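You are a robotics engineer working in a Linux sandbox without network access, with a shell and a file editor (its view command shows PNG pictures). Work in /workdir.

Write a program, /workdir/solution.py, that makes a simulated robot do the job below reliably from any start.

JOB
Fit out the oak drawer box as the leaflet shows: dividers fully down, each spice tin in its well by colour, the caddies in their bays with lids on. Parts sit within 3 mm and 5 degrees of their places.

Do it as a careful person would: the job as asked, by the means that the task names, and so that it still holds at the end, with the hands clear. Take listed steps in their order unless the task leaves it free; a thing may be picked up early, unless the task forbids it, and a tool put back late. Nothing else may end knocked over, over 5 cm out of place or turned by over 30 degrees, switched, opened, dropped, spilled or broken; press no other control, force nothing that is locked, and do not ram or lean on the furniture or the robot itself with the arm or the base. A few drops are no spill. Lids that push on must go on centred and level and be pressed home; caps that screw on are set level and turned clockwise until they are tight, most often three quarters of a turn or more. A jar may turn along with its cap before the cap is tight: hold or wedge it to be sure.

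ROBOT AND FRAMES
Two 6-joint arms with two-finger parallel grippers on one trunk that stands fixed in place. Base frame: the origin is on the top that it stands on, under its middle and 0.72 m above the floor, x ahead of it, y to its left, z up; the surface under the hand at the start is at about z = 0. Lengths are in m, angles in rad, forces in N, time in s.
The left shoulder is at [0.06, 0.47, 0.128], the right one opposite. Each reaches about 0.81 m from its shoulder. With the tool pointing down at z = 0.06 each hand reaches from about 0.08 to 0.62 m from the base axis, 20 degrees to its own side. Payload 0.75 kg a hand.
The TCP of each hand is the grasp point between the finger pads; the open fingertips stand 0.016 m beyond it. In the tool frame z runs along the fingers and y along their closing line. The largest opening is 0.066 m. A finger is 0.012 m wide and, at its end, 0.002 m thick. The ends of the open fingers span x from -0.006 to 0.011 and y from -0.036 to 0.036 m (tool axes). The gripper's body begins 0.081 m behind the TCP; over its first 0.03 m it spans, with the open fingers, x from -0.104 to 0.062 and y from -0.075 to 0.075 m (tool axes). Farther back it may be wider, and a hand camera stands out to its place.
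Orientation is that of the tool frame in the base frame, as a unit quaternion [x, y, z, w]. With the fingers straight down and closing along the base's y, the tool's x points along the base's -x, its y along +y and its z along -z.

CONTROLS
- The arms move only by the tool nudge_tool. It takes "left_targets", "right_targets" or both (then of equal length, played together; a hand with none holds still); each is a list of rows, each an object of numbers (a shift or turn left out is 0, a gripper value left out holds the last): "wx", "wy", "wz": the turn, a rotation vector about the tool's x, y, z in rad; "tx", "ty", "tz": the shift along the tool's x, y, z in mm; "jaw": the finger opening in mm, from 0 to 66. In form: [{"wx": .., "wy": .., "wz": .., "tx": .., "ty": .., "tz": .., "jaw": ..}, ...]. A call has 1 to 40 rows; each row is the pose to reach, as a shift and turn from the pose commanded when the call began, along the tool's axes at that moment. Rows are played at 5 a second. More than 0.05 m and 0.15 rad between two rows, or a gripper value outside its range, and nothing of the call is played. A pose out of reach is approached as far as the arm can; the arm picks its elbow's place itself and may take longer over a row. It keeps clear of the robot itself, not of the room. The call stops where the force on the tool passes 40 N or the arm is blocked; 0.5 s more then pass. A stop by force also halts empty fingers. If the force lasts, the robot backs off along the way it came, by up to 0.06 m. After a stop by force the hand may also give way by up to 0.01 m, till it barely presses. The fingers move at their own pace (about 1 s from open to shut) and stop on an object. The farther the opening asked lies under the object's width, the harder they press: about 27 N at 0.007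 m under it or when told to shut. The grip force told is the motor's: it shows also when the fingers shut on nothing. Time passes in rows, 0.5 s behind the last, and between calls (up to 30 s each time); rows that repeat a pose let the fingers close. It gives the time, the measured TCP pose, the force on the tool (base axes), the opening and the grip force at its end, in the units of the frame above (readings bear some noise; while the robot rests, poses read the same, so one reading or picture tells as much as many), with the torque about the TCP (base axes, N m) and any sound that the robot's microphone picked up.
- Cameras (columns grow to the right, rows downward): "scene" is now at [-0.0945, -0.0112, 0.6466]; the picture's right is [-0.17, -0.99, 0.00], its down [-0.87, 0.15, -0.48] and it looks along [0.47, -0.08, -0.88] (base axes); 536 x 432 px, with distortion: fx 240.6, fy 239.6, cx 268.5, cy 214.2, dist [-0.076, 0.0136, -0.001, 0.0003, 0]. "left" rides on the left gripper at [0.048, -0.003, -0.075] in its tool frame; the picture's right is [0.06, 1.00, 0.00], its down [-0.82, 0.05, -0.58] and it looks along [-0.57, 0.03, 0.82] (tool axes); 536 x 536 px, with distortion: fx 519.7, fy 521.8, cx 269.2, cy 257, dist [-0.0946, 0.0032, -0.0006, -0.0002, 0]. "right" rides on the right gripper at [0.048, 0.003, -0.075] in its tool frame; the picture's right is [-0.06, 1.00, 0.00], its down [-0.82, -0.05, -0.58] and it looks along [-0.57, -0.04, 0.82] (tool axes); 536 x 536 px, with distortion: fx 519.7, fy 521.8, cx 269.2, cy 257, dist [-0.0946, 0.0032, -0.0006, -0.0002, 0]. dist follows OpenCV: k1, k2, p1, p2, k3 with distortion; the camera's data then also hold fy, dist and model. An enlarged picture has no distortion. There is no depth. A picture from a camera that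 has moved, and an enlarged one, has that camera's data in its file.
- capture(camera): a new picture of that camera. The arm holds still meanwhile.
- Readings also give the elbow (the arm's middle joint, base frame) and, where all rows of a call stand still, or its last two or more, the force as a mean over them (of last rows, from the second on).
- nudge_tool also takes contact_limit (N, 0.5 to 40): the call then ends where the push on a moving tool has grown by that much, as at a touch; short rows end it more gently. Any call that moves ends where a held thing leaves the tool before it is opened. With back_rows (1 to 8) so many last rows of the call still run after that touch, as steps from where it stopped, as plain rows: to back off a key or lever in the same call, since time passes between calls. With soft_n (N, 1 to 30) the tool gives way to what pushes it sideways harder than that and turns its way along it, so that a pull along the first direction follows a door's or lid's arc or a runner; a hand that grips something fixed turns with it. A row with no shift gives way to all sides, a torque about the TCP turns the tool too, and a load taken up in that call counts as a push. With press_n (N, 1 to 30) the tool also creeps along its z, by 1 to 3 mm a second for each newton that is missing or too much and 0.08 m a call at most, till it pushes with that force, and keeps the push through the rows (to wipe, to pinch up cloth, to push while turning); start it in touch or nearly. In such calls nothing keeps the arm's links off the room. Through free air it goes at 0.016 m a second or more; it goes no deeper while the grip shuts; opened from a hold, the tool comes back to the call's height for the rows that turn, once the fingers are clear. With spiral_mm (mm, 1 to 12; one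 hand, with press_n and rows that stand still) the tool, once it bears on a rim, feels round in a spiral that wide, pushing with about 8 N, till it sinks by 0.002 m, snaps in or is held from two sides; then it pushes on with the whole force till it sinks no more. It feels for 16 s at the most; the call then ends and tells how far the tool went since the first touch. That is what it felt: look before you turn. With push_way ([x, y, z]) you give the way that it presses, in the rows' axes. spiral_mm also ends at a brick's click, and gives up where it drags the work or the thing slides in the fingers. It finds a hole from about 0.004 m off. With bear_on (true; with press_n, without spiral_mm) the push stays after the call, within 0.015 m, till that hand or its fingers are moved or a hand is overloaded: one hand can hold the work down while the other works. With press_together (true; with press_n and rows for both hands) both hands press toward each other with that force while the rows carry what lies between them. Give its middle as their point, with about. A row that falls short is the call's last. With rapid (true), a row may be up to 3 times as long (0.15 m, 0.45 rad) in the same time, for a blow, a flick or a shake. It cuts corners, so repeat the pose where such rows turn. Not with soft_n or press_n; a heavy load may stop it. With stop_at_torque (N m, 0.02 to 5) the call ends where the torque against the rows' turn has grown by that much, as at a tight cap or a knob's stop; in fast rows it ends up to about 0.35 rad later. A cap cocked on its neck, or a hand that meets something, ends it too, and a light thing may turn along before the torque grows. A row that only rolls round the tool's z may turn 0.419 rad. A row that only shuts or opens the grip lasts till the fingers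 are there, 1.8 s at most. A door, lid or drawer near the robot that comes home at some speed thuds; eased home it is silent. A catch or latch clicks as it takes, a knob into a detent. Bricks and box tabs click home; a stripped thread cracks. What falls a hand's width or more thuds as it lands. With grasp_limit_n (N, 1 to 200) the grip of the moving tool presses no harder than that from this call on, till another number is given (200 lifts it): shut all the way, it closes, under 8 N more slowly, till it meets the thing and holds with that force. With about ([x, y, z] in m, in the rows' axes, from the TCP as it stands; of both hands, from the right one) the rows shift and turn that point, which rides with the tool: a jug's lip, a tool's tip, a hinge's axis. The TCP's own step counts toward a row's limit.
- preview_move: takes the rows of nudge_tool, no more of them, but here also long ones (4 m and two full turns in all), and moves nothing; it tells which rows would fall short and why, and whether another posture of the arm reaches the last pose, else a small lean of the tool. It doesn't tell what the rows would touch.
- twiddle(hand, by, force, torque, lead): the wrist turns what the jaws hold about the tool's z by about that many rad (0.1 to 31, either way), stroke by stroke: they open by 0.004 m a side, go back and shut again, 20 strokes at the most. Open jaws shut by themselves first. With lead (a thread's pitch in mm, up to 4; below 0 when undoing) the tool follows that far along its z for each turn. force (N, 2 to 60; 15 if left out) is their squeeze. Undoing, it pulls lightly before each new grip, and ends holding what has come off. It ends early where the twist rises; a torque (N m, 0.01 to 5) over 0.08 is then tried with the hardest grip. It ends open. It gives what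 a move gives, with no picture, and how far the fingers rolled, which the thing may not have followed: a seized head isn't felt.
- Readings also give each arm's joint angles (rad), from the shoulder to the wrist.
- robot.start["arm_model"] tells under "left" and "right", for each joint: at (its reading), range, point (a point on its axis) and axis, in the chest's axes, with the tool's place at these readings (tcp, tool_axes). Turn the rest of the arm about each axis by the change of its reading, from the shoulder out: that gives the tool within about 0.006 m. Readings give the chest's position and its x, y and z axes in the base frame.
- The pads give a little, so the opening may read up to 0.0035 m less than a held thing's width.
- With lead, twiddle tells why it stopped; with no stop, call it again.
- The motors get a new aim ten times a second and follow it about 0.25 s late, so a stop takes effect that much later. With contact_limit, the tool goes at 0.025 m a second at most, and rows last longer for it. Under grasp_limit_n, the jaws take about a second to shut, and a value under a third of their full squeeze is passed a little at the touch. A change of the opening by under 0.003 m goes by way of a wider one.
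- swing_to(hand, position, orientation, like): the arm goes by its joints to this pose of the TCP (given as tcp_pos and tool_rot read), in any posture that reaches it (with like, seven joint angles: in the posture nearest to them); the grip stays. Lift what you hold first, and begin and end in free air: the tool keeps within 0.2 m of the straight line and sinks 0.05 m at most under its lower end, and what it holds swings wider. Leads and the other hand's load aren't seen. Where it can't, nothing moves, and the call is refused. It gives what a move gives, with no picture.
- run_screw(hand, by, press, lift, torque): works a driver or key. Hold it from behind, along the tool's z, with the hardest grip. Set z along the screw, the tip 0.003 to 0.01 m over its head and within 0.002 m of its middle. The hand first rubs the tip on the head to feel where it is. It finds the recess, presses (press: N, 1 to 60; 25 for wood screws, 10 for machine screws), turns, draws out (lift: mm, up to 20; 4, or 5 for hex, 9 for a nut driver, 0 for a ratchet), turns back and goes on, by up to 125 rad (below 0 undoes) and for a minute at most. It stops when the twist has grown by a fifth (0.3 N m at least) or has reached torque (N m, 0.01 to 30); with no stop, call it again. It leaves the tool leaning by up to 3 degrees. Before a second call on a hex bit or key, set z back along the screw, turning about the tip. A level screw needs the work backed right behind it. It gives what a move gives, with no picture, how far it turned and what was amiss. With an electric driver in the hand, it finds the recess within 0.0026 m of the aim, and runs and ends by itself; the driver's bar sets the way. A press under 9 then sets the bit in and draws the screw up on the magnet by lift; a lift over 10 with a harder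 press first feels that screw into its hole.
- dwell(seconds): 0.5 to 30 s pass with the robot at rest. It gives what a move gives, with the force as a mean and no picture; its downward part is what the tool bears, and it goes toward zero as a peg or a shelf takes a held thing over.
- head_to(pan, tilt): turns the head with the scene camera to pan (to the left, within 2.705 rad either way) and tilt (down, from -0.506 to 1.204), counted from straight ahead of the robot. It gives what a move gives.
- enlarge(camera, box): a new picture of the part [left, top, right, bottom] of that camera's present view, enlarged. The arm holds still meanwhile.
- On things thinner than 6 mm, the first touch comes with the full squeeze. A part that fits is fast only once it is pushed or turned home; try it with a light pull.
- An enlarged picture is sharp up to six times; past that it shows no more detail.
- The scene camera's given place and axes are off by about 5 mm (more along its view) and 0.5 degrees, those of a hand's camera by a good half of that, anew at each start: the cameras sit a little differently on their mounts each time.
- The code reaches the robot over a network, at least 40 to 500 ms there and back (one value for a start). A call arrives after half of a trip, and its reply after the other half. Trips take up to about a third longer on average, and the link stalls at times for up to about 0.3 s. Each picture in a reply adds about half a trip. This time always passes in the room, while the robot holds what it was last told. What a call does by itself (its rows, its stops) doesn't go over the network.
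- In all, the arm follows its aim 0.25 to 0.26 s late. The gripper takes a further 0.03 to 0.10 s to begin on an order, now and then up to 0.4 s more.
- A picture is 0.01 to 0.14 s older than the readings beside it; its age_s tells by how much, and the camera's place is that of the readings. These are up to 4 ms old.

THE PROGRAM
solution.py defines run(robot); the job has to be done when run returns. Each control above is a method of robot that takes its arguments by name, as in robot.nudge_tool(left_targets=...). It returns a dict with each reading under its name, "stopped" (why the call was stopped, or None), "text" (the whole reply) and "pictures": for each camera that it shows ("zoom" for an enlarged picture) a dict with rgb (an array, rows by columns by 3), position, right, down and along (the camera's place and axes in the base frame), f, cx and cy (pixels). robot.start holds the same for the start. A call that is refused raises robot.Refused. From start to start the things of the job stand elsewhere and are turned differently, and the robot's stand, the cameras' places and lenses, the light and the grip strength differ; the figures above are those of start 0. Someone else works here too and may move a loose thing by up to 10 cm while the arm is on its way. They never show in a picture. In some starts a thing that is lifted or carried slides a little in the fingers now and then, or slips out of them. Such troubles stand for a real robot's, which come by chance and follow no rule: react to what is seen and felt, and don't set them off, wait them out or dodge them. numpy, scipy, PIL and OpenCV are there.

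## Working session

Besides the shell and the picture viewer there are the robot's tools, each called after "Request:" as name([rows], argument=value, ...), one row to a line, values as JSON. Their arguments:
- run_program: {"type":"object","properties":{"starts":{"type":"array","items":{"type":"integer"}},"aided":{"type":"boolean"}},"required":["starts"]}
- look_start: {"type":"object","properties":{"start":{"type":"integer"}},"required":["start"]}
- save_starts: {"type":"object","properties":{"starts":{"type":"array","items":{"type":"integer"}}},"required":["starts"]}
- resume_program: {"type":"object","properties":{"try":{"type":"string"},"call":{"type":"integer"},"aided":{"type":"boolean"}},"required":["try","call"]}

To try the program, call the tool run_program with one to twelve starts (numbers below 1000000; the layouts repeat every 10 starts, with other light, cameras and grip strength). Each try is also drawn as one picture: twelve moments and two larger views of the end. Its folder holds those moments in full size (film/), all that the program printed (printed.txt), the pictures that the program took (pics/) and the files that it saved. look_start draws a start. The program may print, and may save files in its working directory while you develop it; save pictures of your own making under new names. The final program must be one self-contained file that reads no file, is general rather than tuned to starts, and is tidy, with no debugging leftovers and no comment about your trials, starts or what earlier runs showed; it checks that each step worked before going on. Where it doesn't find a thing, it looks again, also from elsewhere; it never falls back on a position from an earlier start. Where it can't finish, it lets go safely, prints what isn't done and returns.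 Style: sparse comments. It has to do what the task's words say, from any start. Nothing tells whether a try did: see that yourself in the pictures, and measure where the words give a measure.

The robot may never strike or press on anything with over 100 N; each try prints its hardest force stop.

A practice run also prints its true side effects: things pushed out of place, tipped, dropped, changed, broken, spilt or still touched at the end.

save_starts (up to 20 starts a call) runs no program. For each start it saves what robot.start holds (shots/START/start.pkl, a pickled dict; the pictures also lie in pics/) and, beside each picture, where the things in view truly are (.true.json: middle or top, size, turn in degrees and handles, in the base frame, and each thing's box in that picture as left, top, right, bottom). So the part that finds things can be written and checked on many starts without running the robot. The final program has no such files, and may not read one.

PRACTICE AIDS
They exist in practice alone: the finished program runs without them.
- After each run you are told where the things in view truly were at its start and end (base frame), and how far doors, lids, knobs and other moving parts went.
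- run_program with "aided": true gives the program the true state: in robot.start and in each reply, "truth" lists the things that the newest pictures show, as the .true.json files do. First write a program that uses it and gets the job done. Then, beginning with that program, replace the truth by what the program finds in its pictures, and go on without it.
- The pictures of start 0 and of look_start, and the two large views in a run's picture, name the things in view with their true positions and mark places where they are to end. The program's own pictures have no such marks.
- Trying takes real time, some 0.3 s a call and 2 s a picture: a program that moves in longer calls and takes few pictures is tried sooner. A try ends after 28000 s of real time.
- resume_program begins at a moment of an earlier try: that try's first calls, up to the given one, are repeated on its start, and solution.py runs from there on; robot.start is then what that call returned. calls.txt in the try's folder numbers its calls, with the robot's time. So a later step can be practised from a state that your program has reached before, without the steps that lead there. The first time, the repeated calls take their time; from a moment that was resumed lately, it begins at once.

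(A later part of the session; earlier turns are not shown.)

```bash
cd /workdir && ls && wc -l src/*.py && cat build.sh p2.sh && cat hooks.py && cat drops.py
```

```text
build.sh
crop.py
dev.py
drops.py
edit.py
hooks.py
lg.sh
mont.py
p2.sh
pics
pre.py
runs
shots
sm.sh
solution.py
src
start0
tmp
   143 src/a_geom.py
   357 src/b_vision.py
   149 src/c_parts.py
   130 src/d_find.py
   192 src/e_arm.py
   424 src/f_world.py
   358 src/g_plan.py
   459 src/h_job.py
  2212 total
#!/bin/sh
cd /workdir; cat src/*.py $@ > solution.py; python -m pyflakes solution.py 2>/dev/null | grep -v "redefinition\|unused" ; python -c "import ast;ast.parse(open('solution.py').read())"; wc -l solution.py
#!/bin/sh
cd /workdir; (python $1 0 > tmp/o1.txt 2>&1 & python $1 1 > tmp/o2.txt 2>&1; wait); cat tmp/o1.txt tmp/o2.txt | sort -n -s


# ======================= development hooks
import time as _t, pickle as _pk, os as _os, traceback as _tb, copy as _cp
np.set_printoptions(precision=1,suppress=True,linewidth=220)
_S=dict(n=0,t0=_t.time(),rt=0,truth={},log=None,world=None,pics=0,calls=0)
def LOG(*a):
    if _S['log'] is None: _S['log']=open('log.txt','w')
    print(f"{_S['calls']:4d}",*a,file=_S['log'],flush=True)
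def _f(v,k=1000,p=1): return '('+' '.join(f'{x*k:.{p}f}' for x in np.ravel(v))+')'
def _d(d): return _f(d[:3])+_f(d[3:],1/DEG)
class _Rec:
    def __init__(s,r): s.r=r; s.start=r.start; s.Refused=r.Refused
    def __getattr__(s,n):
        def f(**k):
            r=getattr(s.r,n)(**k); _S['calls']+=1; _S['rt']=r.get('time_s',_S['rt']); _S['pics']+=len(r.get('pictures') or ())
            if _t.time()-_S['t0']>1900 or _S.get('tr',0)>9: raise RuntimeError('dev cap')
            if 'out of reach' in r['text']: LOG('SHORT',[l for l in r['text'].split('\n') if 'out of reach' in l][0][-110:])
            if 'time_s' in r and 'left_ft_force' in r: _S['last']=r
            if r.get('truth'): _S['truth']=r['truth']
            if r.get('stopped'): LOG('STOPPED',r['stopped'])
            for l in r['text'].split('\n'):
                if any(w in l.lower() for w in('sound','heard','click','thud','microph')): LOG('SOUND',l[:150])
            return r
        return f
def _wrap(cls,name,before=None,after=None):
    old=getattr(cls,name)
    def f(self,*a,**k):
        x=before(self,*a,**k) if before else None
        r=old(self,*a,**k)
        if after: after(self,r,x,*a,**k)
        return r
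    setattr(cls,name,f)
def _overlay(f):
    ims=[]
    for v,(pic,_) in enumerate(f.views):
        im=np.zeros((536,536,3),np.uint8); im[:pic.height]=pic.rgb
        uv=f.uv+f.normal*(f.J@(f.u-f.origin))[:,None]
        for p,ok,n in zip(uv[f.view==v],f.agrees[f.view==v],f.names[f.view==v]):
            cv2.circle(im,tuple(np.rint(p).astype(int).tolist()),1,((0,255,0) if n in f.unknowns and n!='box' else (0,200,255)) if ok else (255,0,255),-1)
        ims.append(im)
    im=np.hstack(ims); cv2.putText(im,str(_S['n']),(3,16),0,.6,(255,255,0),2)
    cv2.imwrite(f"f{_S['n']:03d}.jpg",im[...,::-1],[1,88])
def _state(w):
    return dict(things={t.name:(t.parent and t.parent.name,t.local,t.done,t.host and t.host.name,t.seat,t.origin) for t in w.things()},arms={a.name:{k:_cp.deepcopy(getattr(a,k)) for k in('q','width','error','slack','camera')} for a in w.arms},tint=w.tint,head=w.head.cam)
def _pic(p): return dict(png=cv2.imencode('.jpg',p.rgb,[1,97])[1],cam=p.cam,focal=p.focal,centre=p.centre,dist=p.dist,tint=p.tint,carrier=p.carrier and p.carrier.name)
def _fit(w,f,t0,views,spreads,effort=1,**k):
    if len(views)==1 and not views[0].carrier and views[0].focal[0]<620 or _S.get('quiet'): return
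    _S['n']+=1
    _pk.dump((_state(w),[_pic(v) for v in views],{x.name:s for x,s in spreads.items()},effort,_S['truth']),open(f"f{_S['n']:03d}.pkl",'wb'))
    if f is None: LOG('   fit',_S['n'],'NONE'); return
    _overlay(f)
    o=[]
    for n,u in f.unknowns.items():
        d=gap(f.poses[n],u.T)
        o.append(n[:5]+(_d(d) if n!='box' else _f(d[:2])+_f(d[5:],1/DEG))+(''if n in('left','right') else '['+' '.join('%d:%.0f'%(f.support(n,v)[0],100*f.support(n,v)[1]) for v in range(len(views)))+' q%.0f]'%(100*f.quality(n))))
    LOG('   fit',_S['n'],' '.join(o),'%.1fs'%(_t.time()-t0))
_wrap(World,'fit',lambda *a,**k:_t.time(),_fit)
def _follow(a,r,x,path,jaw=None,rest=2,anchor=False,**k):
    if rest and VERBOSE: LOG('   ',a.name[0],'MOVE' if anchor else 'move',len(path),'err',_d(gap(a.at(),path[-1])),'q',_f(a.q-a.joints(path[-1]),p=0),'F',_f(_S['last'][a.name+'_ft_force'],1,0),'w%.1f'%(a.width*1e3))
_wrap(Arm,'follow',None,_follow)
_wrap(Arm,'grip',None,lambda a,r,x,jaw,*k:LOG('   ',a.name[0],'grip %.1f -> %.1f  %.0fN'%(jaw*1e3,a.width*1e3,_S['last'][a.name+'_grip_force'])))
def _gs(hold):
    a,g=hold; tip=apply(g.T,[PAD_X,0,TIP])*1e3; return f"{a.name[0].upper()}({tip[0]:.0f},{tip[1]:.0f},{tip[2]:.0f}|{math.degrees(math.asin(g.T[2,0])):.0f})"
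_wrap(Planner,'plan',lambda s,*a:_t.time(),lambda s,r,t0,*a:LOG('PLAN',s.thing.name,_gs(r.first),'' if r.meeting is None else _f(r.meeting[:3,3],p=0)+'%.0f '%(yaw_of(r.meeting)/DEG)+_gs(r.last),'' if r.stop is None else 'STOP'+_f(r.stop[:3,3],p=0),'cost %.1f %.1fs'%(r.cost,_t.time()-t0),'real %.0f robot %.0f'%(_t.time()-_S['t0'],_S['rt'])))
_wrap(Job,'recover',lambda j,thing,tr:_S.update(tr=_S.get('tr',0)+1) or LOG('TROUBLE',thing.name,repr(tr)[:120],[_f(a.at()[:3,3],p=0) for a in j.world.arms]))
_wrap(Job,'pass_stage',None,lambda j,r,x,arm,thing,st,v:LOG('  STAGE',st.gate,'%.0f,%.0f'%v,'ok' if r else 'BLOCKED',_where(j,thing).split('est')[0]))
def _where(j,thing):
    if thing.seat is None or thing.local is None: return ''
    B_=inv(j.box.at()); s='off'+_d(gap(B_@thing.at(),B_@thing.place()))
    c=corners(thing.shape,thing.at()).mean(0); T=[t for t in _S['truth'] or () if np.linalg.norm(np.array(t['centre'])-c)<.02 and 'box' not in t['name']]; B=[t for t in _S['truth'] or () if 'box' in t['name']]
    if T and B:
        t=min(T,key=lambda t:np.linalg.norm(np.array(t['centre'])-c)); b=B[0]; G=shift(*b['centre'][:2],.002)@rz(b['yaw']*DEG)@shift(0,-.0245)
        s+=' est-true'+_f(apply(B_,c)-apply(inv(G),t['centre']))
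    return s
_wrap(Job,'measure',None,lambda j,r,x,arm,thing,*a,**k:LOG('  MEAS',_where(j,thing)))
_wrap(Job,'check',None,lambda j,r,x,things:[LOG('  CHECK',t.name,t.done,_where(j,t)) for t in things])
_wrap(Job,'go_home',None,lambda j,r,x,arm,thing:LOG('  STAGE 0 0,0','ok' if r else 'BLOCKED'))
_wrap(Job,'press',lambda j,t:LOG('PRESS',t.name))
def _bp(w,r,x,thing,views,seeds,spread,*a):
    _S['quiet']=False; LOG('  SEARCH',thing.name,len(seeds),'q%.2f'%r); w.fit(views,{thing:spread(thing)},0)
_wrap(World,'best_pose',lambda *a:_S.update(quiet=True),_bp)
def _truth(w):
    o=[]
    for t in _S['truth'] or ():
        d=min(np.linalg.norm(corners(x.shape,x.at()).mean(0)-t['centre']) for x in w.things())
        if d>.016 and 'box' not in t['name']: o.append(t['name']+_f(t['centre'],p=0)+_f(t['foot_top_z'],p=0)+'%.0f'%(d*1e3))
    return ' UNEXPLAINED '+' '.join(o) if o else ''
_wrap(World,'refresh',None,lambda w,r,x,lost=None:LOG('REFRESH',lost and lost.local is not None and _d(gap(lost.at(),np.eye(4))),'missing',[t.name for t in w.parts if t.local is None],_truth(w)))
_wrap(World,'survey',None,lambda w,r,x:LOG('SURVEY',' '.join(t.name[:3]+_f(t.at()[:3,3],p=0) for t in w.things()),'fix',_d(gap(w.head_fix,np.eye(4))),_truth(w)))
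VERBOSE=True
_run=run
def run(robot):
    try: _run(_Rec(robot))
    except Exception: LOG(_tb.format_exc()); print(_tb.format_exc()[-300:])
    print('real %.0f robot %.0f pics %d calls %d'%(_t.time()-_S['t0'],_S['rt'],_S['pics'],_S['calls']))


# ======================= development: let parts go to collect pictures of fallen parts
def _collect(job):
    w=job.world; rng=np.random.default_rng(int(w.head.rgb.sum())%100000); k=0
    first=int(rng.integers(0,2))
    order=[w.dividers[0]]+[w.dividers[i] for i in (1,)]+w.caddies[:2]+[w.tins[i] for i in rng.permutation(5)[:3]]+[w.lids[0]]
    for thing in order:
        try:
            P=Planner(w,thing); T=thing.at()
            c,arm,g=min(((P.picking(a,g,T)+g.cost+(9 if thing.kind=='caddy' and g.width<.03 else 0),a,g) for a,g in P.holds),key=lambda x:x[0])
            if c>20: continue
            job.pick(arm,thing,g); A=arm.at()
            tilt={'tin':.55,'caddy':.6,'lid':.3}.get(thing.kind,0)
            B=raised(A,.07)
            if tilt: C=B@ry(rng.choice([-1,1])*tilt) if thing.kind=='tin' or rng.random()<.3 else B@rx(rng.choice([-1,1])*tilt)
            else: C=B@shift(y=rng.choice([-1,1])*rng.uniform(.001,.008))
            arm.follow(line(A,B,.012)+line(B,C))
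            last=thing.at(); arm.grip(OPEN,3); thing.put(last); job.park(arm)
            thing.local=None
            maps=w.overview(); truth=list(_S['truth'])
            area=corners(thing.shape,raised(last,-last[2,3]),.08)
            views=w.views(area); truth+=list(_S['truth']); job.world.robot.capture(camera='scene'); truth+=list(_S['truth'])
            known=[corners(x.shape,x.at()).mean(0) for x in w.things()]+_S.setdefault('gone',[])
            new=[t for t in truth if 'box' not in t['name'] and min(np.linalg.norm(c-t['centre']) for c in known)>.016 and ({'dark':'dark g','twin':'twin','cross':'cross','caddy':'oak caddy','lid':'lid'}.get(thing.kind,thing.colour)) in t['name']]
            close=[]
            if new:
                _S['gone'].append(np.array(new[0]['centre']))
                close=[w.zoom(np.array(new[0]['centre'])+np.array([[x,y,z] for x in(-1,1) for y in(-1,1) for z in(-.4,.4)])*(.14 if thing in w.dividers else .06))]
            k+=1
            _pk.dump(dict(state=_state(w),name=thing.name,last=last,maps=[_pic(m.picture) for m in maps],views=[_pic(v) for v in views],close=[_pic(v) for v in close],truth=new[:1],fix=w.head_fix),open(f'd{k}.pkl','wb'))
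            LOG('DROP',k,thing.name,_f(T[:3,3],p=0),new and (_f(new[0]['centre'],p=0),_f(new[0]['foot_top_z'],p=0),new[0]['yaw']))
        except Trouble as e:
            LOG('DROP failed',thing.name,e)
            for a in w.arms:
                if w.held(a): a.grip(OPEN,3); w.held(a).put(w.held(a).at())
                job.park(a)
    for t in w.parts: t.done=True
Job.fit_out=_collect
```

```bash
cd /workdir && cat src/a_geom.py src/b_vision.py
```

```text
import copy
import math
from collections import namedtuple

import cv2
import numpy as np
from scipy.spatial import ConvexHull

MM = 0.001
DEG = math.pi / 180


# ---------------------------------------------------------------- poses

def rot(v):
    return cv2.Rodrigues(np.asarray(v, float))[0]


def rotvec(R):
    w = np.array([R[2, 1] - R[1, 2], R[0, 2] - R[2, 0], R[1, 0] - R[0, 1]]) / 2
    s, c = np.linalg.norm(w), (R[0, 0] + R[1, 1] + R[2, 2] - 1) / 2
    if c < -0.9:
        return cv2.Rodrigues(np.ascontiguousarray(R[:3, :3]))[0].ravel()
    return w if s < 1e-12 else w * math.atan2(s, c) / s


def pose(p=(0, 0, 0), R=None):
    T = np.eye(4)
    T[:3, 3] = p
    if R is not None:
        T[:3, :3] = R
    return T


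def shift(x=0.0, y=0.0, z=0.0):
    return pose((x, y, z))


def turn(axis, a):
    i, j = (axis + 1) % 3, (axis + 2) % 3
    T = np.eye(4)
    T[i, i] = T[j, j] = math.cos(a)
    T[j, i] = math.sin(a)
    T[i, j] = -T[j, i]
    return T


def rx(a):
    return turn(0, a)


def ry(a):
    return turn(1, a)


def rz(a):
    return turn(2, a)


def inv(T):
    return pose(-T[:3, :3].T @ T[:3, 3], T[:3, :3].T)


def apply(T, P):
    return np.asarray(P) @ T[:3, :3].T + T[:3, 3]


def moved(T, d):
    """T shifted by d[:3] and turned about its own origin by d[3:], both in its parent's axes."""
    return pose(T[:3, 3] + d[:3], rot(d[3:]) @ T[:3, :3])


def gap(A, B):
    """The d for which moved(B, d) is A."""
    return np.r_[A[:3, 3] - B[:3, 3], rotvec(A[:3, :3] @ B[:3, :3].T)]


def apart(A, B):
    d = gap(A, B)
    return np.linalg.norm(d[:3]), np.linalg.norm(d[3:])


def yaw_of(T):
    return math.atan2(T[1, 0] - T[0, 1], T[0, 0] + T[1, 1])


def wrap(a, period=2 * math.pi):
    return (a + period / 2) % period - period / 2


def from_quat(q):
    q = np.asarray(q, float) / np.linalg.norm(q)
    s = np.linalg.norm(q[:3])
    return rot(q[:3] / max(s, 1e-12) * 2 * math.atan2(s, q[3]))


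def to_quat(T):
    v = rotvec(T[:3, :3])
    a = np.linalg.norm(v)
    return [float(x) for x in np.r_[v / max(a, 1e-12) * math.sin(a / 2), math.cos(a / 2)]]


# ---------------------------------------------------------------- arm kinematics

UPPER, UPPER_LEAN, FORE, HAND = 0.30585, 0.19595, 0.3, 0.1998
Q_LOW = np.array([-3.05, -1.81, 0.30, -3.05, 0.0, -3.05])
Q_HIGH = np.array([3.05, 1.22, 3.10, 3.05, 2.19, 3.05])
SHOULDER = {"left": np.array([0.06, 0.47, 0.128]), "right": np.array([0.06, -0.47, 0.128])}


def links(side, q):
    """Frames at the shoulder, elbow, wrist (before and after its bend) and TCP."""
    a = pose(SHOULDER[side]) @ rz(q[0]) @ ry(q[1] + UPPER_LEAN)
    b = a @ shift(z=UPPER) @ ry(q[2] - UPPER_LEAN)
    c = b @ shift(z=FORE) @ rz(q[3])
    d = c @ ry(q[4])
    return a, b, c, d, d @ shift(z=HAND) @ rz(q[5])


def forward(side, q):
    return links(side, q)[-1]


def jacobian(side, q):
    a, b, c, d, e = links(side, q)
    axes = np.array([(0, 0, 1), a[:3, 1], b[:3, 1], c[:3, 2], c[:3, 1], d[:3, 2]])
    at = np.array([T[:3, 3] for T in (a, a, b, c, c, c)])
    return np.r_[np.cross(axes, e[:3, 3] - at).T, axes.T]


def inverse(side, T):
    """Joint angles (elbow up) for a TCP pose, or None if it is out of reach."""
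    w = T[:3, 3] - HAND * T[:3, 2] - SHOULDER[side]
    r = math.hypot(w[0], w[1])
    c = (r * r + w[2] ** 2 - UPPER ** 2 - FORE ** 2) / (2 * UPPER * FORE)
    if abs(c) >= 1:
        return None
    bend = math.acos(c)
    lean = math.atan2(r, w[2]) - math.atan2(FORE * math.sin(bend), UPPER + FORE * c)
    waist = math.atan2(w[1], w[0])
    R = (rz(waist) @ ry(lean + bend))[:3, :3].T @ T[:3, :3]
    return np.array([waist, lean - UPPER_LEAN, bend + UPPER_LEAN, math.atan2(R[1, 2], R[0, 2]),
                     math.acos(min(1.0, max(-1.0, R[2, 2]))), math.atan2(R[2, 1], -R[2, 0])])


# ---------------------------------------------------------------- pictures and shapes

class Picture:
    """The carrier is the arm that the camera rides on, the tint the worktop's colour; weight says where edges count."""

    def __init__(self, data, carrier=None):
        self.rgb = np.ascontiguousarray(data["rgb"], np.uint8)
        self.height, self.width = self.rgb.shape[:2]
        u, _, v = np.linalg.svd(np.c_[data["right"], data["down"], data["along"]])
        self.cam = pose(data["position"], u @ v)
        self.focal = np.array([data["f"], data.get("fy", data["f"])], float)
        self.centre = np.array([data["cx"], data["cy"]], float) - 0.5
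        self.dist = np.asarray(data.get("dist", np.zeros(5)), float)
        self.log = np.log(cv2.GaussianBlur(self.rgb.astype(np.float32), (0, 0), 0.7) + 14)
        self.carrier, self.tint = carrier, np.median(self.log[::3, ::3].reshape(-1, 3), 0)
        self.weight = np.ones(self.rgb.shape[:2], np.float32)

    def project(self, P):
        """Pixels of points in the camera's frame; points it cannot see land far outside."""
        z = np.maximum(P[..., 2], 1e-3)
        x, y = P[..., 0] / z, P[..., 1] / z
        if self.dist.any():
            k1, k2, p1, p2, _ = self.dist
            x, y = np.clip(x, -9, 9), np.clip(y, -9, 9)
            r = np.minimum(x * x + y * y, 3.0)
            k = 1 + r * (k1 + k2 * r)
            x, y = x * k + 2 * p1 * x * y + p2 * (r + 2 * x * x), y * k + p1 * (r + 2 * y * y) + 2 * p2 * x * y
        return np.stack([x, y], -1) * self.focal + self.centre

    def rays(self, uv):
        K = np.array([[self.focal[0], 0, self.centre[0]], [0, self.focal[1], self.centre[1]], [0, 0, 1]])
        xy = cv2.undistortPoints(np.asarray(uv, float).reshape(-1, 1, 2), K, self.dist)[:, 0]
        return np.c_[xy, np.ones(len(xy))]

    def inside(self, uv, margin=4):
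        return ((uv[..., 0] > margin) & (uv[..., 0] < self.width - 1 - margin)
                & (uv[..., 1] > margin) & (uv[..., 1] < self.height - 1 - margin))


def enlarged(robot, camera, wide, points):
    """A new picture of the part of a camera's wide view that holds the points (camera's frame)."""
    uv = wide.project(points)
    frame = np.array([wide.width, wide.height], float)
    size = frame * np.clip((np.ptp(uv, axis=0) / frame).max(), 1 / 6, 0.98)
    low = np.clip((uv.min(0) + uv.max(0) - size) / 2, 0, frame - size - 1e-3)
    return Picture(robot.enlarge(camera=camera, box=np.r_[low, low + size].tolist())["pictures"]["zoom"], wide.carrier)


def sample(image, uv):
    uv = np.asarray(uv, np.float32)
    flat = uv.reshape(-1, 2)
    grid = np.zeros((-(-len(flat) // 1000) * 1000 or 1000, 2), np.float32)
    grid[:len(flat)] = np.clip(flat, -1e4, 1e4)
    out = cv2.remap(image, grid.reshape(-1, 1000, 2), None, cv2.INTER_LINEAR, borderMode=cv2.BORDER_REPLICATE)
    return out.reshape((-1,) + image.shape[2:])[:len(flat)].reshape(uv.shape[:-1] + image.shape[2:])


class Shape:
    """Solid blocks, wedges and upright rods, and the edges that a camera sees on them. Built in mm."""

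    def __init__(self):
        self.blocks, self.wedges, self.rods, self.holes = [], [], [], []
        self.lines, self.rings = [], []
        self._dense = None

    def block(self, x, y, z, edges=False):
        self.blocks.append(np.array([sorted(x), sorted(y), sorted(z)], float).T * MM)
        if edges:
            self.frame(x, y, z[0]).frame(x, y, z[1]).posts(x, y, z)
        return self

    def wedge(self, corners):
        self.wedges.append(np.unique(ConvexHull(np.array(corners, float) * MM).equations.round(6), axis=0))
        return self

    def rod(self, r, z):
        self.rods.append(np.array([r, z[0], z[1]]) * MM)
        return self

    def hole(self, y, r):
        self.holes.append(np.array([y, r]) * MM)
        return self

    def path(self, *points):
        P = np.array(points, float) * MM
        self.lines += list(zip(P, P[1:]))
        return self

    def frame(self, x, y, z):
        return self.path(*[(x[i], y[j], z) for i, j in ((0, 0), (1, 0), (1, 1), (0, 1), (0, 0))])

    def posts(self, xs, ys, z):
        for x in xs:
            for y in ys:
                self.path((x, y, z[0]), (x, y, z[1]))
        return self

    def ring(self, r, z, y=0.0):
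        self.rings.append(np.array([r, y, z]) * MM)
        return self

    def edges(self, eye):
        """Points about 1 mm apart on all edges, their directions, and their edge number plus fraction."""
        if self._dense is None:
            parts = [self._line(a, b) for a, b in self.lines]
            for r, y, z in self.rings:
                t = np.arange(0.5, round(2 * math.pi * r / MM)) / round(2 * math.pi * r / MM)
                c, s = np.cos(2 * math.pi * t), np.sin(2 * math.pi * t)
                parts.append(np.c_[r * c, y + r * s, z + 0 * t, -s, c, 0 * t, t])
            self._dense = parts
        parts = list(self._dense)
        for r, z0, z1 in self.rods:
            spread = math.acos(min(1.0, r / max(math.hypot(eye[0], eye[1]), 1e-9)))
            for a in math.atan2(eye[1], eye[0]) + np.array([-spread, spread]):
                x, y = r * math.cos(a), r * math.sin(a)
                parts.append(self._line(np.array([x, y, z0]), np.array([x, y, z1])))
        E = np.concatenate(parts)
        return E[:, :3], E[:, 3:6], E[:, 6] + np.repeat(np.arange(len(parts)), [len(p) for p in parts])

    @staticmethod
    def _line(a, b):
        length = np.linalg.norm(b - a)
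        n = max(1, round(length / MM))
        t = np.arange(0.5, n) / n
        return np.c_[a + t[:, None] * (b - a), np.tile((b - a) / length, (n, 1)), t]

    def hides(self, eye, P, grow=-0.15 * MM):
        """Which of the sight lines from eye to the points pass through the solid."""
        d = P - eye
        d = np.where(np.abs(d) < 1e-9, 1e-9, d)
        hidden = np.zeros(len(P), bool)
        for lo, hi in self.blocks:
            a, b = (lo - grow - eye) / d, (hi + grow - eye) / d
            t0, t1 = np.maximum(np.minimum(a, b).max(1), 0), np.minimum(np.maximum(a, b).min(1), 1)
            hit = t0 < t1
            for y, r in self.holes:
                ends = [np.hypot(eye[0] + t * d[:, 0], eye[1] + t * d[:, 1] - y) for t in (t0, t1)]
                hit &= np.maximum(*ends) > r - grow
            hidden |= hit
        for planes in self.wedges:
            rate = d @ planes[:, :3].T + 1e-12
            t = (grow - planes[:, 3] - planes[:, :3] @ eye) / rate
            hidden |= np.where(rate < 0, t, 0).max(1, initial=0) < np.where(rate > 0, t, 1).min(1, initial=1)
        for r, z0, z1 in self.rods:
            a, b = (z0 - grow - eye[2]) / d[:, 2], (z1 + grow - eye[2]) / d[:, 2]
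            t0, t1 = np.maximum(np.minimum(a, b), 0), np.minimum(np.maximum(a, b), 1)
            t = np.clip(-(d[:, :2] @ eye[:2]) / (d[:, :2] ** 2).sum(1), t0, t1)
            hidden |= (t0 < t1) & (np.hypot(eye[0] + t * d[:, 0], eye[1] + t * d[:, 1]) < r + grow)
        return hidden

    def distance(self, P):
        """Distance of points from the solid, below zero inside it."""
        out = np.full(len(P), 9.0)
        for lo, hi in self.blocks:
            e = np.maximum(lo - P, P - hi)
            d = np.linalg.norm(np.maximum(e, 0), axis=1) + np.minimum(e.max(1), 0)
            for y, r in self.holes:
                d = np.maximum(d, r - np.hypot(P[:, 0], P[:, 1] - y))
            out = np.minimum(out, d)
        for planes in self.wedges:
            out = np.minimum(out, (P @ planes[:, :3].T + planes[:, 3]).max(1))
        for r, z0, z1 in self.rods:
            e = np.c_[np.hypot(P[:, 0], P[:, 1]) - r, np.maximum(z0 - P[:, 2], P[:, 2] - z1)]
            out = np.minimum(out, np.linalg.norm(np.maximum(e, 0), axis=1) + np.minimum(e.max(1), 0))
        return out


def unhidden(P, solids):
    """Which points of the camera's frame lie behind none of the (shape, pose, growth) solids."""
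    free = np.ones(len(P), bool)
    for shape, T, grow in solids:
        back = inv(T)
        free[free] = ~shape.hides(back[:3, 3], apply(back, P[free]), grow)
    return free


def visible_edges(picture, shape, T, solids, spacing):
    """Edge points of a shape at pose T in the camera's frame, about `spacing` pixels apart."""
    P, along, tag = shape.edges(inv(T)[:3, 3])
    C = apply(T, P)
    uv = picture.project(C)
    keep = np.flatnonzero(picture.inside(uv) & (C[:, 2] > 0.02))
    step = picture.project(apply(T, P[keep] + along[keep] * MM)) - uv[keep]
    length = np.maximum(np.linalg.norm(step, axis=1), 1e-9)
    pick = np.flatnonzero(np.diff(np.floor(np.cumsum(length) / spacing + 0.5), prepend=0) > 0)
    pick = pick[unhidden(C[keep[pick]], solids)]
    return P[keep[pick]], uv[keep[pick]], step[pick] / length[pick, None], tag[keep[pick]]


def edge_table(picture, uv, tangent, reach):
    """For each point and each pixel across its edge: where the nearest picture edge is, and how plain."""
    normal = np.c_[-tangent[:, 1], tangent[:, 0]]
    s = np.arange(-reach - 3, reach + 4)
    line = uv[:, None] + normal[:, None] * s[None, :, None]
    strips = [sample(picture.log, line + tangent[:, None] * k) for k in (-4.5, -2.7, -0.9, 0.9, 2.7, 4.5)]
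    a, b = [(p[:, 2:] - p[:, :-2]) / 3 for p in (sum(strips[:3]), sum(strips[3:]))]
    a, b = [g + 1.5 * (g - g.mean(-1, keepdims=True)) for g in (a, b)]
    g = np.sqrt(np.maximum((a * b).mean(-1), 0)) * picture.inside(line[:, 1:-1], 2)
    left, mid, right = g[:, :-2], g[:, 1:-1], g[:, 2:]
    floor = max(0.012, 2.0 * float(np.median(np.sqrt(((a - b) ** 2).mean(-1)))) / 2)
    nearby = cv2.dilate(mid, np.ones((1, 7), np.uint8))
    peak = (mid > left) & (mid >= right) & (mid > floor) & (mid > 0.35 * nearby)
    at = s[2:-2] + 0.5 * (left - right) / np.minimum(left - 2 * mid + right, -1e-9)
    plain = peak * (mid - floor) / (np.abs(mid - floor) + 0.05) * sample(picture.weight, line[:, 2:-2])
    n = peak.shape[1]
    index = np.arange(n)
    before = np.maximum.accumulate(np.where(peak, index, -9 * n), 1)
    after = np.minimum.accumulate(np.where(peak, index, 9 * n)[:, ::-1], 1)[:, ::-1]
    rows = np.arange(len(uv))[:, None]
    pull = [plain[rows, np.clip(k, 0, n - 1)] * (np.abs(k) < n) / (1.0 + (index - k) ** 2) for k in (before, after)]
    near = np.clip(np.where(pull[0] >= pull[1], before, after), 0, n - 1)
    return normal, np.where(peak, at, 0)[rows, near], plain[rows, near]


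class Unknown:
    """A pose with a Gaussian prior on the d of moved(): six deviations or a covariance."""

    def __init__(self, T, spread):
        self.T = T
        spread = np.asarray(spread, float)
        w, V = np.linalg.eigh(spread if spread.ndim == 2 else np.diag(spread ** 2))
        self.root = V[:, w > 1e-13] * np.sqrt(w[w > 1e-13])


class Fit:
    """Finds the unknown poses that lay the shapes' edges on the pictures' edges.

    views holds (picture, layout); layout(poses) gives for every solid in the picture
    (name, shape, pose in the camera's frame, growth). Solids without a name only hide others.
    """

    POINT_WEIGHT = 0.5

    def __init__(self, unknowns, views):
        self.unknowns, self.views = unknowns, views
        ends = np.cumsum([0] + [x.root.shape[1] for x in unknowns.values()])
        self.span = {k: slice(a, b) for k, a, b in zip(unknowns, ends, ends[1:])}
        self.size = ends[-1]
        self.rng = np.random.default_rng(0)

    def at(self, u):
        return {k: moved(x.T, x.root @ u[self.span[k]]) for k, x in self.unknowns.items()}

    def linearise(self, u, spacing, reach=None):
        """Edge points at u, how they move across their edges with u, and the picture edges near them."""
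        step = 1e-3
        states = [self.at(u)] + [self.at(u + step * e) for e in np.eye(self.size)]
        groups = []
        for number, (picture, layout) in enumerate(self.views):
            layouts = [layout(s) for s in states]
            solids = [item[1:] for item in layouts[0]]
            found = []
            for i, (name, shape, T, _) in enumerate(layouts[0]):
                if name is None or all(np.array_equal(other[i][2], T) for other in layouts[1:]):
                    continue
                P, uv, tangent, tag = visible_edges(picture, shape, T, solids, spacing)
                if len(P):
                    flow = np.stack([picture.project(apply(other[i][2], P)) - uv for other in layouts[1:]], 1)
                    J = (flow[..., 1] * tangent[:, :1] - flow[..., 0] * tangent[:, 1:]) / step
                    found.append((uv, tangent, J, np.full(len(P), name, object), tag, np.full(len(P), number)))
            if found:
                groups.append((picture, [np.concatenate(x) for x in zip(*found)]))
        if not groups:
            return False
        self.uv, _, self.J, self.names, self.tags, self.view = [
            np.concatenate(x) for x in zip(*[g[1] for g in groups])]
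        self.reach = reach or int(np.clip(3 * np.percentile(np.linalg.norm(self.J, axis=1), 90), 8, 110))
        self.normal, self.edge_at, self.plain = [
            np.concatenate(x) for x in zip(*[edge_table(p, g[0], g[1], self.reach) for p, g in groups])]
        self.origin = u
        return True

    def match(self, U, width):
        d = (U - self.origin) @ self.J.T
        k = np.clip(np.rint(d).astype(int) + self.reach + 1, 0, self.edge_at.shape[1] - 1)
        k += np.arange(len(self.J)) * self.edge_at.shape[1]
        miss = self.edge_at.ravel()[k] - d
        return miss, self.plain.ravel()[k], 1 / (1 + (miss / width) ** 2)

    def descend(self, U, widths):
        pairs = (self.J[:, :, None] * self.J[:, None, :]).reshape(len(self.J), -1)
        for width in widths:
            miss, plain, close = self.match(U, width)
            w = 2 * self.POINT_WEIGHT * plain * close ** 2 / width ** 2
            self.curvature = (w @ pairs).reshape(-1, self.size, self.size) + np.eye(self.size)
            U = U + np.linalg.solve(self.curvature, ((w * miss) @ self.J - U)[..., None])[..., 0]
        _, plain, close = self.match(U, widths[-1])
        return U, self.POINT_WEIGHT * (plain * close).sum(1) - 0.5 * (U ** 2).sum(1)

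    def search(self, around, scatter, count, keep):
        """The best distinct minima that are found from many random beginnings."""
        if not self.linearise(around, 12):
            return []
        U = around + self.rng.normal(size=(count * 8, self.size)) * scatter * self.rng.uniform(0.3, 1.3, (count * 8, 1))
        wide = max(2.5, self.reach / 12)
        _, plain, close = self.match(U, wide)
        U = np.r_[around[None], U[np.argsort(-(plain * close).sum(1))[:count]]]
        U, score = self.descend(U, np.geomspace(1.5 * wide, 1.5, 8))
        best = []
        for u in U[np.argsort(-score)]:
            if all(np.percentile(np.abs(self.J @ (u - b)), 95) > 3 for b in best):
                best.append(u)
                if len(best) == keep:
                    break
        return best

    def polish(self, u, widths):
        if not self.linearise(u, 8, 8):
            return u, -np.inf
        U, score = self.descend(u[None], widths)
        return U[0], score[0]

    def shake(self, u):
        """Looks for a better minimum along the directions that few edges pin down."""
        if not self.linearise(u, 8, 16):
            return u
        self.descend(u[None], (1.2,))
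        w, V = np.linalg.eigh(self.curvature[0])
        steps = [k * V[:, i] / math.sqrt(w[i]) for i in range(self.size) for k in (-2.5, -1.2, 1.2, 2.5) if w[i] < 6]
        steps += list(2 * (self.rng.normal(size=(40, self.size)) / np.sqrt(w)) @ V.T)
        U, score = self.descend(u + np.array([0 * u] + steps), (2.5, 2, 1.5, 1.2, 1.2))
        return U[score.argmax()]

    def solve(self, effort=1):
        """Sets poses, covariance and per-point agreement; False if nothing is in view."""
        seeds = [np.zeros(self.size)]
        if effort:
            seeds = self.search(seeds[0], 1.0, 60 * effort, 3)
        if effort > 1:
            seeds = [v for u in seeds for v in self.search(u, 0.5, 60, 2)]
        if not seeds:
            return False
        u = max((self.polish(u, (3, 2, 1.5, 1.2)) for u in seeds), key=lambda x: x[1])[0]
        self.u, self.score = self.polish(self.shake(u) if effort > 1 else u, (1.5, 1.2, 1.0, 1.0))
        if not np.isfinite(self.score):
            return False
        self.poses = self.at(self.u)
        cov = np.linalg.inv(self.curvature[0])
        self.cov = {k: x.root @ cov[self.span[k], self.span[k]] @ x.root.T for k, x in self.unknowns.items()}
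        miss, plain, close = [x[0] for x in self.match(self.u[None], 1.0)]
        self.agrees, self.merit = (np.abs(miss) < 1.6) & (plain > 0.1), plain * close
        return True

    def quality(self, name):
        """Mean plainness and closeness of a shape's edges."""
        return float(self.merit[self.names == name].sum() / max(1, (self.names == name).sum()))

    def support(self, name=None, view=None):
        """How many edge points should show, and the share of them that do."""
        pick = np.ones(len(self.J), bool)
        if name is not None:
            pick &= self.names == name
        if view is not None:
            pick &= self.view == view
        return int(pick.sum()), float(self.agrees[pick].mean()) if pick.any() else 0.0
```

```bash
cd /workdir && cat src/c_parts.py src/d_find.py
```

```text
# ---------------------------------------------------------------- the kit (origin under the middle, long axis y)

GROOVES, SLOT_Y, FLOOR, RIM, WELL_PITCH = (-66.5, 0.0, 66.5), 23.5, 8, 62, 46


def box_shape():
    """The green front is at +y."""
    s = Shape().block((-141, 141), (-130, 130), (0, FLOOR)).block((-148, 148), (130, 148), (0, 74), True)
    s.block((-141, -133), (-130, 130), (0, RIM)).block((129, 141), (-130, 130), (0, RIM))
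    s.block((-141, 141), (-130, -122), (0, RIM)).block((-141, 141), (122, 130), (0, RIM))
    s.path((-141, 130, 0), (-141, -130, 0), (141, -130, 0), (141, 130, 0))
    s.frame((-141, 141), (-130, 130), RIM).posts((-141, 141), (-130, 130), (0, RIM))
    s.posts((-129, 129), (-118, 118), (FLOOR, RIM))
    for z in (FLOOR, RIM):
        s.path((129, -118, z), (129, 118, z))

    def grooved_wall(at, half, grooves):
        cuts = [-half, *grooves, half]
        for a, b in zip(cuts, cuts[1:]):
            i, j = a in grooves, b in grooves
            s.block(*zip(at(a + 4.3 * i, 0, 0), at(b - 4.3 * j, 5, RIM)))
            s.path(at(a + 5.6 * i, 0, RIM), at(b - 5.6 * j, 0, RIM))
            s.path(at(a + 4.3 * i, 0, FLOOR), at(b - 4.3 * j, 0, FLOOR))
        for g in grooves:
            s.path(at(g - 5.6, 0, RIM), at(g - 5.6, 4, RIM), at(g + 5.6, 4, RIM), at(g + 5.6, 0, RIM))
            for side in (-4.3, 4.3):
                for depth in (0, 4):
                    s.path(at(g + side, depth, FLOOR), at(g + side, depth, RIM - 4))

    grooved_wall(lambda a, depth, z: (a, 118 + depth, z), 129, GROOVES)
    grooved_wall(lambda a, depth, z: (a, -118 - depth, z), 129, GROOVES)
    grooved_wall(lambda a, depth, z: (-129 - depth, a, z), 118, (SLOT_Y,))
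    return s


def dark_shape():
    a, b = SLOT_Y - 4.4, SLOT_Y + 4.4
    s = Shape().block((-1, 4), (-121.5, 121.5), (0, 40))
    s.block((-4, 4), (-121.5, a), (0, 40)).block((-4, 4), (b, 121.5), (0, 40))
    outline = [(-4, -121.5), (-4, a), (-1, a), (-1, b), (-4, b), (-4, 121.5), (4, 121.5), (4, -121.5), (-4, -121.5)]
    for z in (0, 40):
        s.path(*[(x, y, z) for x, y in outline])
    return s.posts((-4, 4), (-121.5, 121.5), (0, 40)).posts((-4,), (a, b), (0, 40))


def board(s, outline):
    for x in (-4, 4):
        s.path(*[(x, y, z) for y, z in outline + outline[:1]])
    for y, z in outline:
        if z in (0, 40):
            s.path((-4, y, z), (4, y, z))
    return s


def twin_shape():
    s = Shape().block((-4, 4), (-99.25, 98.25), (0, 19.5))
    for y in ((-99.25, -37.65), (-28.85, 28.85), (37.65, 98.25)):
        s.block((-4, 4), y, (0, 40))
    notch = [(-5.5, 40), (-4.4, 37), (-4.4, 19.5), (4.4, 19.5), (4.4, 37), (5.5, 40)]
    slots = [(c + y, z) for c in (-33.25, 33.25) for y, z in notch]
    return board(s, [(-99.25, 0), (-99.25, 40)] + slots + [(98.25, 40), (98.25, 0)])


def cross_shape():
    a, b = SLOT_Y - 4.4, SLOT_Y + 4.4
    s = Shape().block((-4, 4), (-121.5, 121.5), (20.5, 40))
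    s.block((-4, 4), (-121.5, a), (0, 40)).block((-4, 4), (b, 121.5), (0, 40))
    return board(s, [(-121.5, 0), (-121.5, 40), (121.5, 40), (121.5, 0), (b, 0), (b, 20.5), (a, 20.5), (a, 0)])


def rack_shape():
    s = Shape().block((-28, 28), (-117, 117), (0, 22), True)
    for y in np.arange(-2, 3) * WELL_PITCH:
        s.hole(y, 20.7).ring(20.7, 22, y).ring(20.7, 0, y)
    return s


def caddy_shape():
    s = Shape().block((-28, 28), (-44, 44), (0, 5))
    for k in (-1, 1):
        s.block((23 * k, 28 * k), (-44, 44), (0, 54)).block((-28, 28), (39 * k, 44 * k), (0, 54))
    s.frame((-28, 28), (-44, 44), 0).frame((-28, 28), (-44, 44), 54).posts((-28, 28), (-44, 44), (0, 54))
    return s.frame((-23, 23), (-39, 39), 54)


def lid_shape():
    s = Shape().block((-28, 28), (-44, 44), (6, 10.4), True).block((-22, 22), (-38, 38), (0, 6))
    return s.rod(7, (10.4, 25)).ring(6.5, 25.7)


SHAPES = {
    "box": box_shape(), "dark": dark_shape(), "twin": twin_shape(), "cross": cross_shape(), "rack": rack_shape(),
    "tin": Shape().rod(20, (0, 60)).ring(20, 0).ring(20, 60), "caddy": caddy_shape(), "lid": lid_shape(),
    "stand": Shape().block((-80, 80), (-99, -79), (0, 18), True).block((-80, 80), (79, 99), (0, 18), True),
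}
CLOSE_UP = {**SHAPES, "tin": Shape().ring(20, 47.3)}  # the seam of a tin's cap tells its top
HANDLE = Shape().block((-55, 55), (148, 182), (0, 50))
STAND_SLOTS = {"dark divider": 60, "twin divider": 20, "cross divider 1": -20, "cross divider 2": -60}
TIN_COLOURS = ("black", "white", "green", "yellow", "red")

# Places in the box's frame, as the leaflet shows them.
BAYS = [shift(x * MM, 72.75 * MM, FLOOR * MM) for x in (-99.75, -33.25, 33.25)]
PLACES = {
    "dark": [shift(GROOVES[2] * MM, 0, FLOOR * MM)],
    "twin": [shift(-33.25 * MM, SLOT_Y * MM, FLOOR * MM) @ rz(-math.pi / 2)],
    "cross": [shift(x * MM, 0, FLOOR * MM) for x in GROOVES[:2]],
    "rack": [shift(99.75 * MM, 0, FLOOR * MM)],
    "tin": [shift(99.75 * MM, k * WELL_PITCH * MM, FLOOR * MM) for k in (2, 1, 0, -1, -2)],
    "caddy": BAYS,
}

# Log red/green, blue/green and brightness against the worktop: mean and spread.
COLOURS = {
    "oak": ((0.07, -0.12, -0.25), (0.10, 0.14, 0.60)), "brown": ((0.10, 0.04, -0.95), (0.09, 0.12, 0.40)),
    "black": ((-0.11, 0.20, -0.95), (0.09, 0.14, 0.40)), "white": ((-0.13, 0.19, 0.30), (0.09, 0.12, 0.35)),
    "green": ((-0.52, -0.18, -0.55), (0.20, 0.20, 0.50)), "yellow": ((0.07, -0.82, -0.12), (0.15, 0.28, 0.50)),
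    "red": ((0.68, 0.14, -0.60), (0.28, 0.20, 0.50)),
}


# ---------------------------------------------------------------- the robot's solids

TIP = 16.2 * MM


def finger_shape(k):
    tip = [(-1.5, 0, 16.2), (8.5, 0, 16.2), (8.5, 1.5 * k, 16.2), (-1.5, 1.5 * k, 16.2)]
    waist = [(-20, 5.1 * k, -35), (18.3, 5.1 * k, -35), (18.3, 25.3 * k, -35), (-20, 25.3 * k, -35)]
    root = [(x, y * k, z) for x, z in ((-24, -48), (30, -46), (-18, -75), (18, -75)) for y in (7, 27)]
    s = Shape().wedge(tip + waist).wedge(waist + root).path(*tip[:2])
    for a, b in zip(tip, waist):
        s.path(a, b)
    return s


FINGERS = {k: finger_shape(k) for k in (-1, 1)}
PALM = (Shape().block((-20, 20), (-75, 75), (-98, -74)).block((-30, 30), (-40, 40), (-100, -81))
        .block((-36, 20), (-22, 22), (-140, -95)).block((-22, 22), (-25, 25), (-218, -140))
        .block((-111, -63), (-21, 21), (-134, -95)).block((-70, -30), (-10, 10), (-138, -112)))
LENS = Shape().block((42, 63), (-11, 11), (-92, -72)).block((20, 50), (-4, 4), (-92, -82))
FOREARM = Shape().block((-20, 20), (-25, 25), (-25, 315)).block((-22, 38), (-27, 27), (120, 235))
UPPER_ARM = Shape().block((-45, 22), (-40, 40), (-30, 325))
ARM_BASE = Shape().rod(105, (0, 12)).rod(72, (0, 85)).rod(58, (0, 150))
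KEEP_OUT = Shape().rod(113, (0, 86))  # the arm does not go this near its own base
POLE = Shape().rod(48, (0, 25)).rod(24, (0, 600))
HAND_CAMERA = {"left": pose(np.array([47.39, -2.86, -74.13]) * MM, rot([-0.4901, -0.4620, 1.4592])),
               "right": pose(np.array([47.65, 2.98, -74.99]) * MM, rot([-0.4687, -0.4981, 1.5744]))}


# ---------------------------------------------------------------- finding things

CELL = 2 * MM
WORKTOP = np.array([[-0.08, -0.84], [0.76, 0.72]])


def likeness(log_rgb, colour):
    mean, spread = COLOURS[colour]
    c = np.stack([log_rgb[..., 0] - log_rgb[..., 1], log_rgb[..., 2] - log_rgb[..., 1], log_rgb.mean(-1)], -1)
    return np.exp(-0.5 * (((c - mean) / spread) ** 2).sum(-1))


class Overhead:
    """A picture redrawn from straight above for any height, so that shapes can be slid over it."""

    WAYS, PAD = 12, 120

    def __init__(self, picture):
        self.picture, self.eye = picture, picture.cam[:3, 3]
        w, h = picture.width, picture.height
        rays = picture.rays([(0, 0), (w, 0), (0, h), (w, h), (w / 2, h / 2)]) @ picture.cam[:3, :3].T
        feet = self.eye[:2] + rays[:, :2] * self.eye[2] / np.maximum(-rays[:, 2:], 0.05)
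        self.low, high = np.maximum(feet.min(0), WORKTOP[0]), np.minimum(feet.max(0), WORKTOP[1])
        self.middle = np.clip(feet[-1], self.low, high)
        self.grid = np.stack(np.meshgrid(*[np.arange(a, b, CELL) for a, b in zip(self.low, high)]), -1)
        self.layers = {}

    def plane(self, z):
        return np.dstack([self.grid, np.full(self.grid.shape[:2], z)])

    def colours(self, z):
        uv = self.picture.project(apply(inv(self.picture.cam), self.plane(z)))
        return sample(self.picture.log, uv) - self.picture.tint, self.picture.inside(uv) * sample(self.picture.weight, uv)

    def layer(self, z):
        """For each direction, a padded map of how plain an edge runs that way."""
        if z not in self.layers:
            view, seen = self.colours(z)
            vivid = view + 1.5 * (view - view.mean(-1, keepdims=True))
            gx, gy = [cv2.Sobel(vivid, cv2.CV_32F, i, 1 - i, scale=0.25) for i in (1, 0)]
            power = (gx * gx + gy * gy).mean(-1)
            plain = seen * power / (cv2.dilate(power, np.ones((3, 3), np.uint8)) + 0.08 ** 2)
            across = np.arctan2((2 * gx * gy).mean(-1), (gx * gx - gy * gy).mean(-1))
            maps = []
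            for k in range(self.WAYS):
                m = (plain * np.maximum(-np.cos(across - 2 * math.pi * k / self.WAYS), 0) ** 3).astype(np.float32)
                maps.append(np.pad(0.3 * m + 0.7 * cv2.dilate(m, np.ones((3, 3), np.uint8)), self.PAD))
            self.layers[z] = maps
        return self.layers[z]

    def outside(self, outlines):
        free = np.ones(self.grid.shape[:2], np.float32)
        for outline in outlines:
            cv2.fillConvexPoly(free, cv2.convexHull(np.rint((outline[:, :2] - self.low) / CELL).astype(np.int32)), 0.0)
        return free

    def stamp(self, group):
        """Some visible level edge points of a group of (shape, pose), in order round it: height, cell, direction."""
        here = shift(*self.middle)
        found = []
        for shape, T in group:
            eye = apply(inv(here @ T), self.eye)
            P, along, _ = shape.edges(eye)
            keep = np.flatnonzero(np.abs(along @ T[2, :3]) < 0.5)[::1 + len(P) // 400]
            keep = keep[~shape.hides(eye, P[keep])]
            found.append(np.c_[apply(T, P[keep]), along[keep] @ T[:2, :3].T])
        E = np.concatenate(found)
        heights, counts = np.unique(np.rint(E[:, 2] / 0.006) * 0.006, return_counts=True)
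        levels = heights[np.argsort(-counts)[:2]]
        E = E[np.argsort(np.arctan2(E[:, 1], E[:, 0]))][np.linspace(0, len(E) - 1, 80).astype(int)]
        z = levels[np.abs(E[:, 2:3] - levels).argmin(1)]
        sight = E[:, :3] + here[:3, 3] - self.eye
        cells = np.rint((E[:, :2] + sight[:, :2] * ((z - E[:, 2]) / sight[:, 2])[:, None]) / CELL).astype(int)
        ways = np.rint(np.arctan2(E[:, 4], E[:, 3]) / math.pi * self.WAYS).astype(int) % self.WAYS
        return z, np.clip(cells + self.PAD, 0, 2 * self.PAD), ways

    def candidates(self, group, colour, yaws, count, chance):
        """The likeliest poses of the group among the given turns and all shifts; chance weighs the places."""
        h, w = self.grid.shape[:2]
        scores = []
        for a in yaws:
            sides = np.zeros((5, h, w), np.float32)
            heights, cells, ways = self.stamp([(s, rz(a) @ T) for s, T in group])
            for i, (z, (x, y), way) in enumerate(zip(heights, cells, ways)):
                sides[i // 16] += self.layer(z)[way][y:y + h, x:x + w]
            scores.append((0.7 * sides.mean(0) + 0.3 * sides.min(0)) / 16)
        scores = np.array(scores)
        tone = cv2.blur(likeness(self.colours(0.8 * heights.max())[0], colour), (17, 17))
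        if colour == "oak":
            tone = cv2.dilate(tone, np.ones((21, 21), np.uint8))  # the hollow parts are dark inside
        best = np.ascontiguousarray(scores.max(0) * np.minimum(0.15 + tone, 0.6) / 0.6 * chance)
        out = []
        for _ in range(count):
            row, column = np.unravel_index(best.argmax(), best.shape)
            out.append((best[row, column], shift(*self.grid[row, column]) @ rz(yaws[scores[:, row, column].argmax()])))
            cv2.circle(best, (int(column), int(row)), 9, 0.0, -1)
        return out


class Change:
    """Where two pictures from the same camera differ."""

    def __init__(self, before, after):
        self.picture = after
        difference = after.log - before.log
        difference = np.abs(difference - np.median(difference.reshape(-1, 3), 0)).max(2)
        self.changed = cv2.blur((difference > 0.06).astype(np.float32), (5, 5))

    def at(self, P):
        return np.minimum(1.0, 1.3 * sample(self.changed, self.picture.project(apply(inv(self.picture.cam), P))))


def best_map(maps, T):
    return min(maps, key=lambda m: np.abs(m.picture.project(apply(inv(m.picture.cam), T[:3, 3]))
                                          / (m.picture.width, m.picture.height) - 0.5).max())


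def colour_match(picture, shape, T, colour):
    """How much of the shape's visible area has the colour."""
    back = inv(picture.cam)
    outline = picture.project(apply(back @ T, shape.edges(apply(inv(T), picture.cam[:3, 3]))[0]))
    lo, hi = outline.min(0), outline.max(0)
    uv = np.stack(np.meshgrid(np.linspace(lo[0], hi[0], 30), np.linspace(lo[1], hi[1], 30)), -1).reshape(-1, 2)
    uv = uv[picture.inside(uv)]
    if len(uv):
        far = picture.rays(uv) * 2
        uv = uv[~unhidden(far, [(shape, back @ T, -MM)])]
    return float(likeness(sample(picture.log, uv) - picture.tint, colour).mean()) if len(uv) > 10 else 0.0
```

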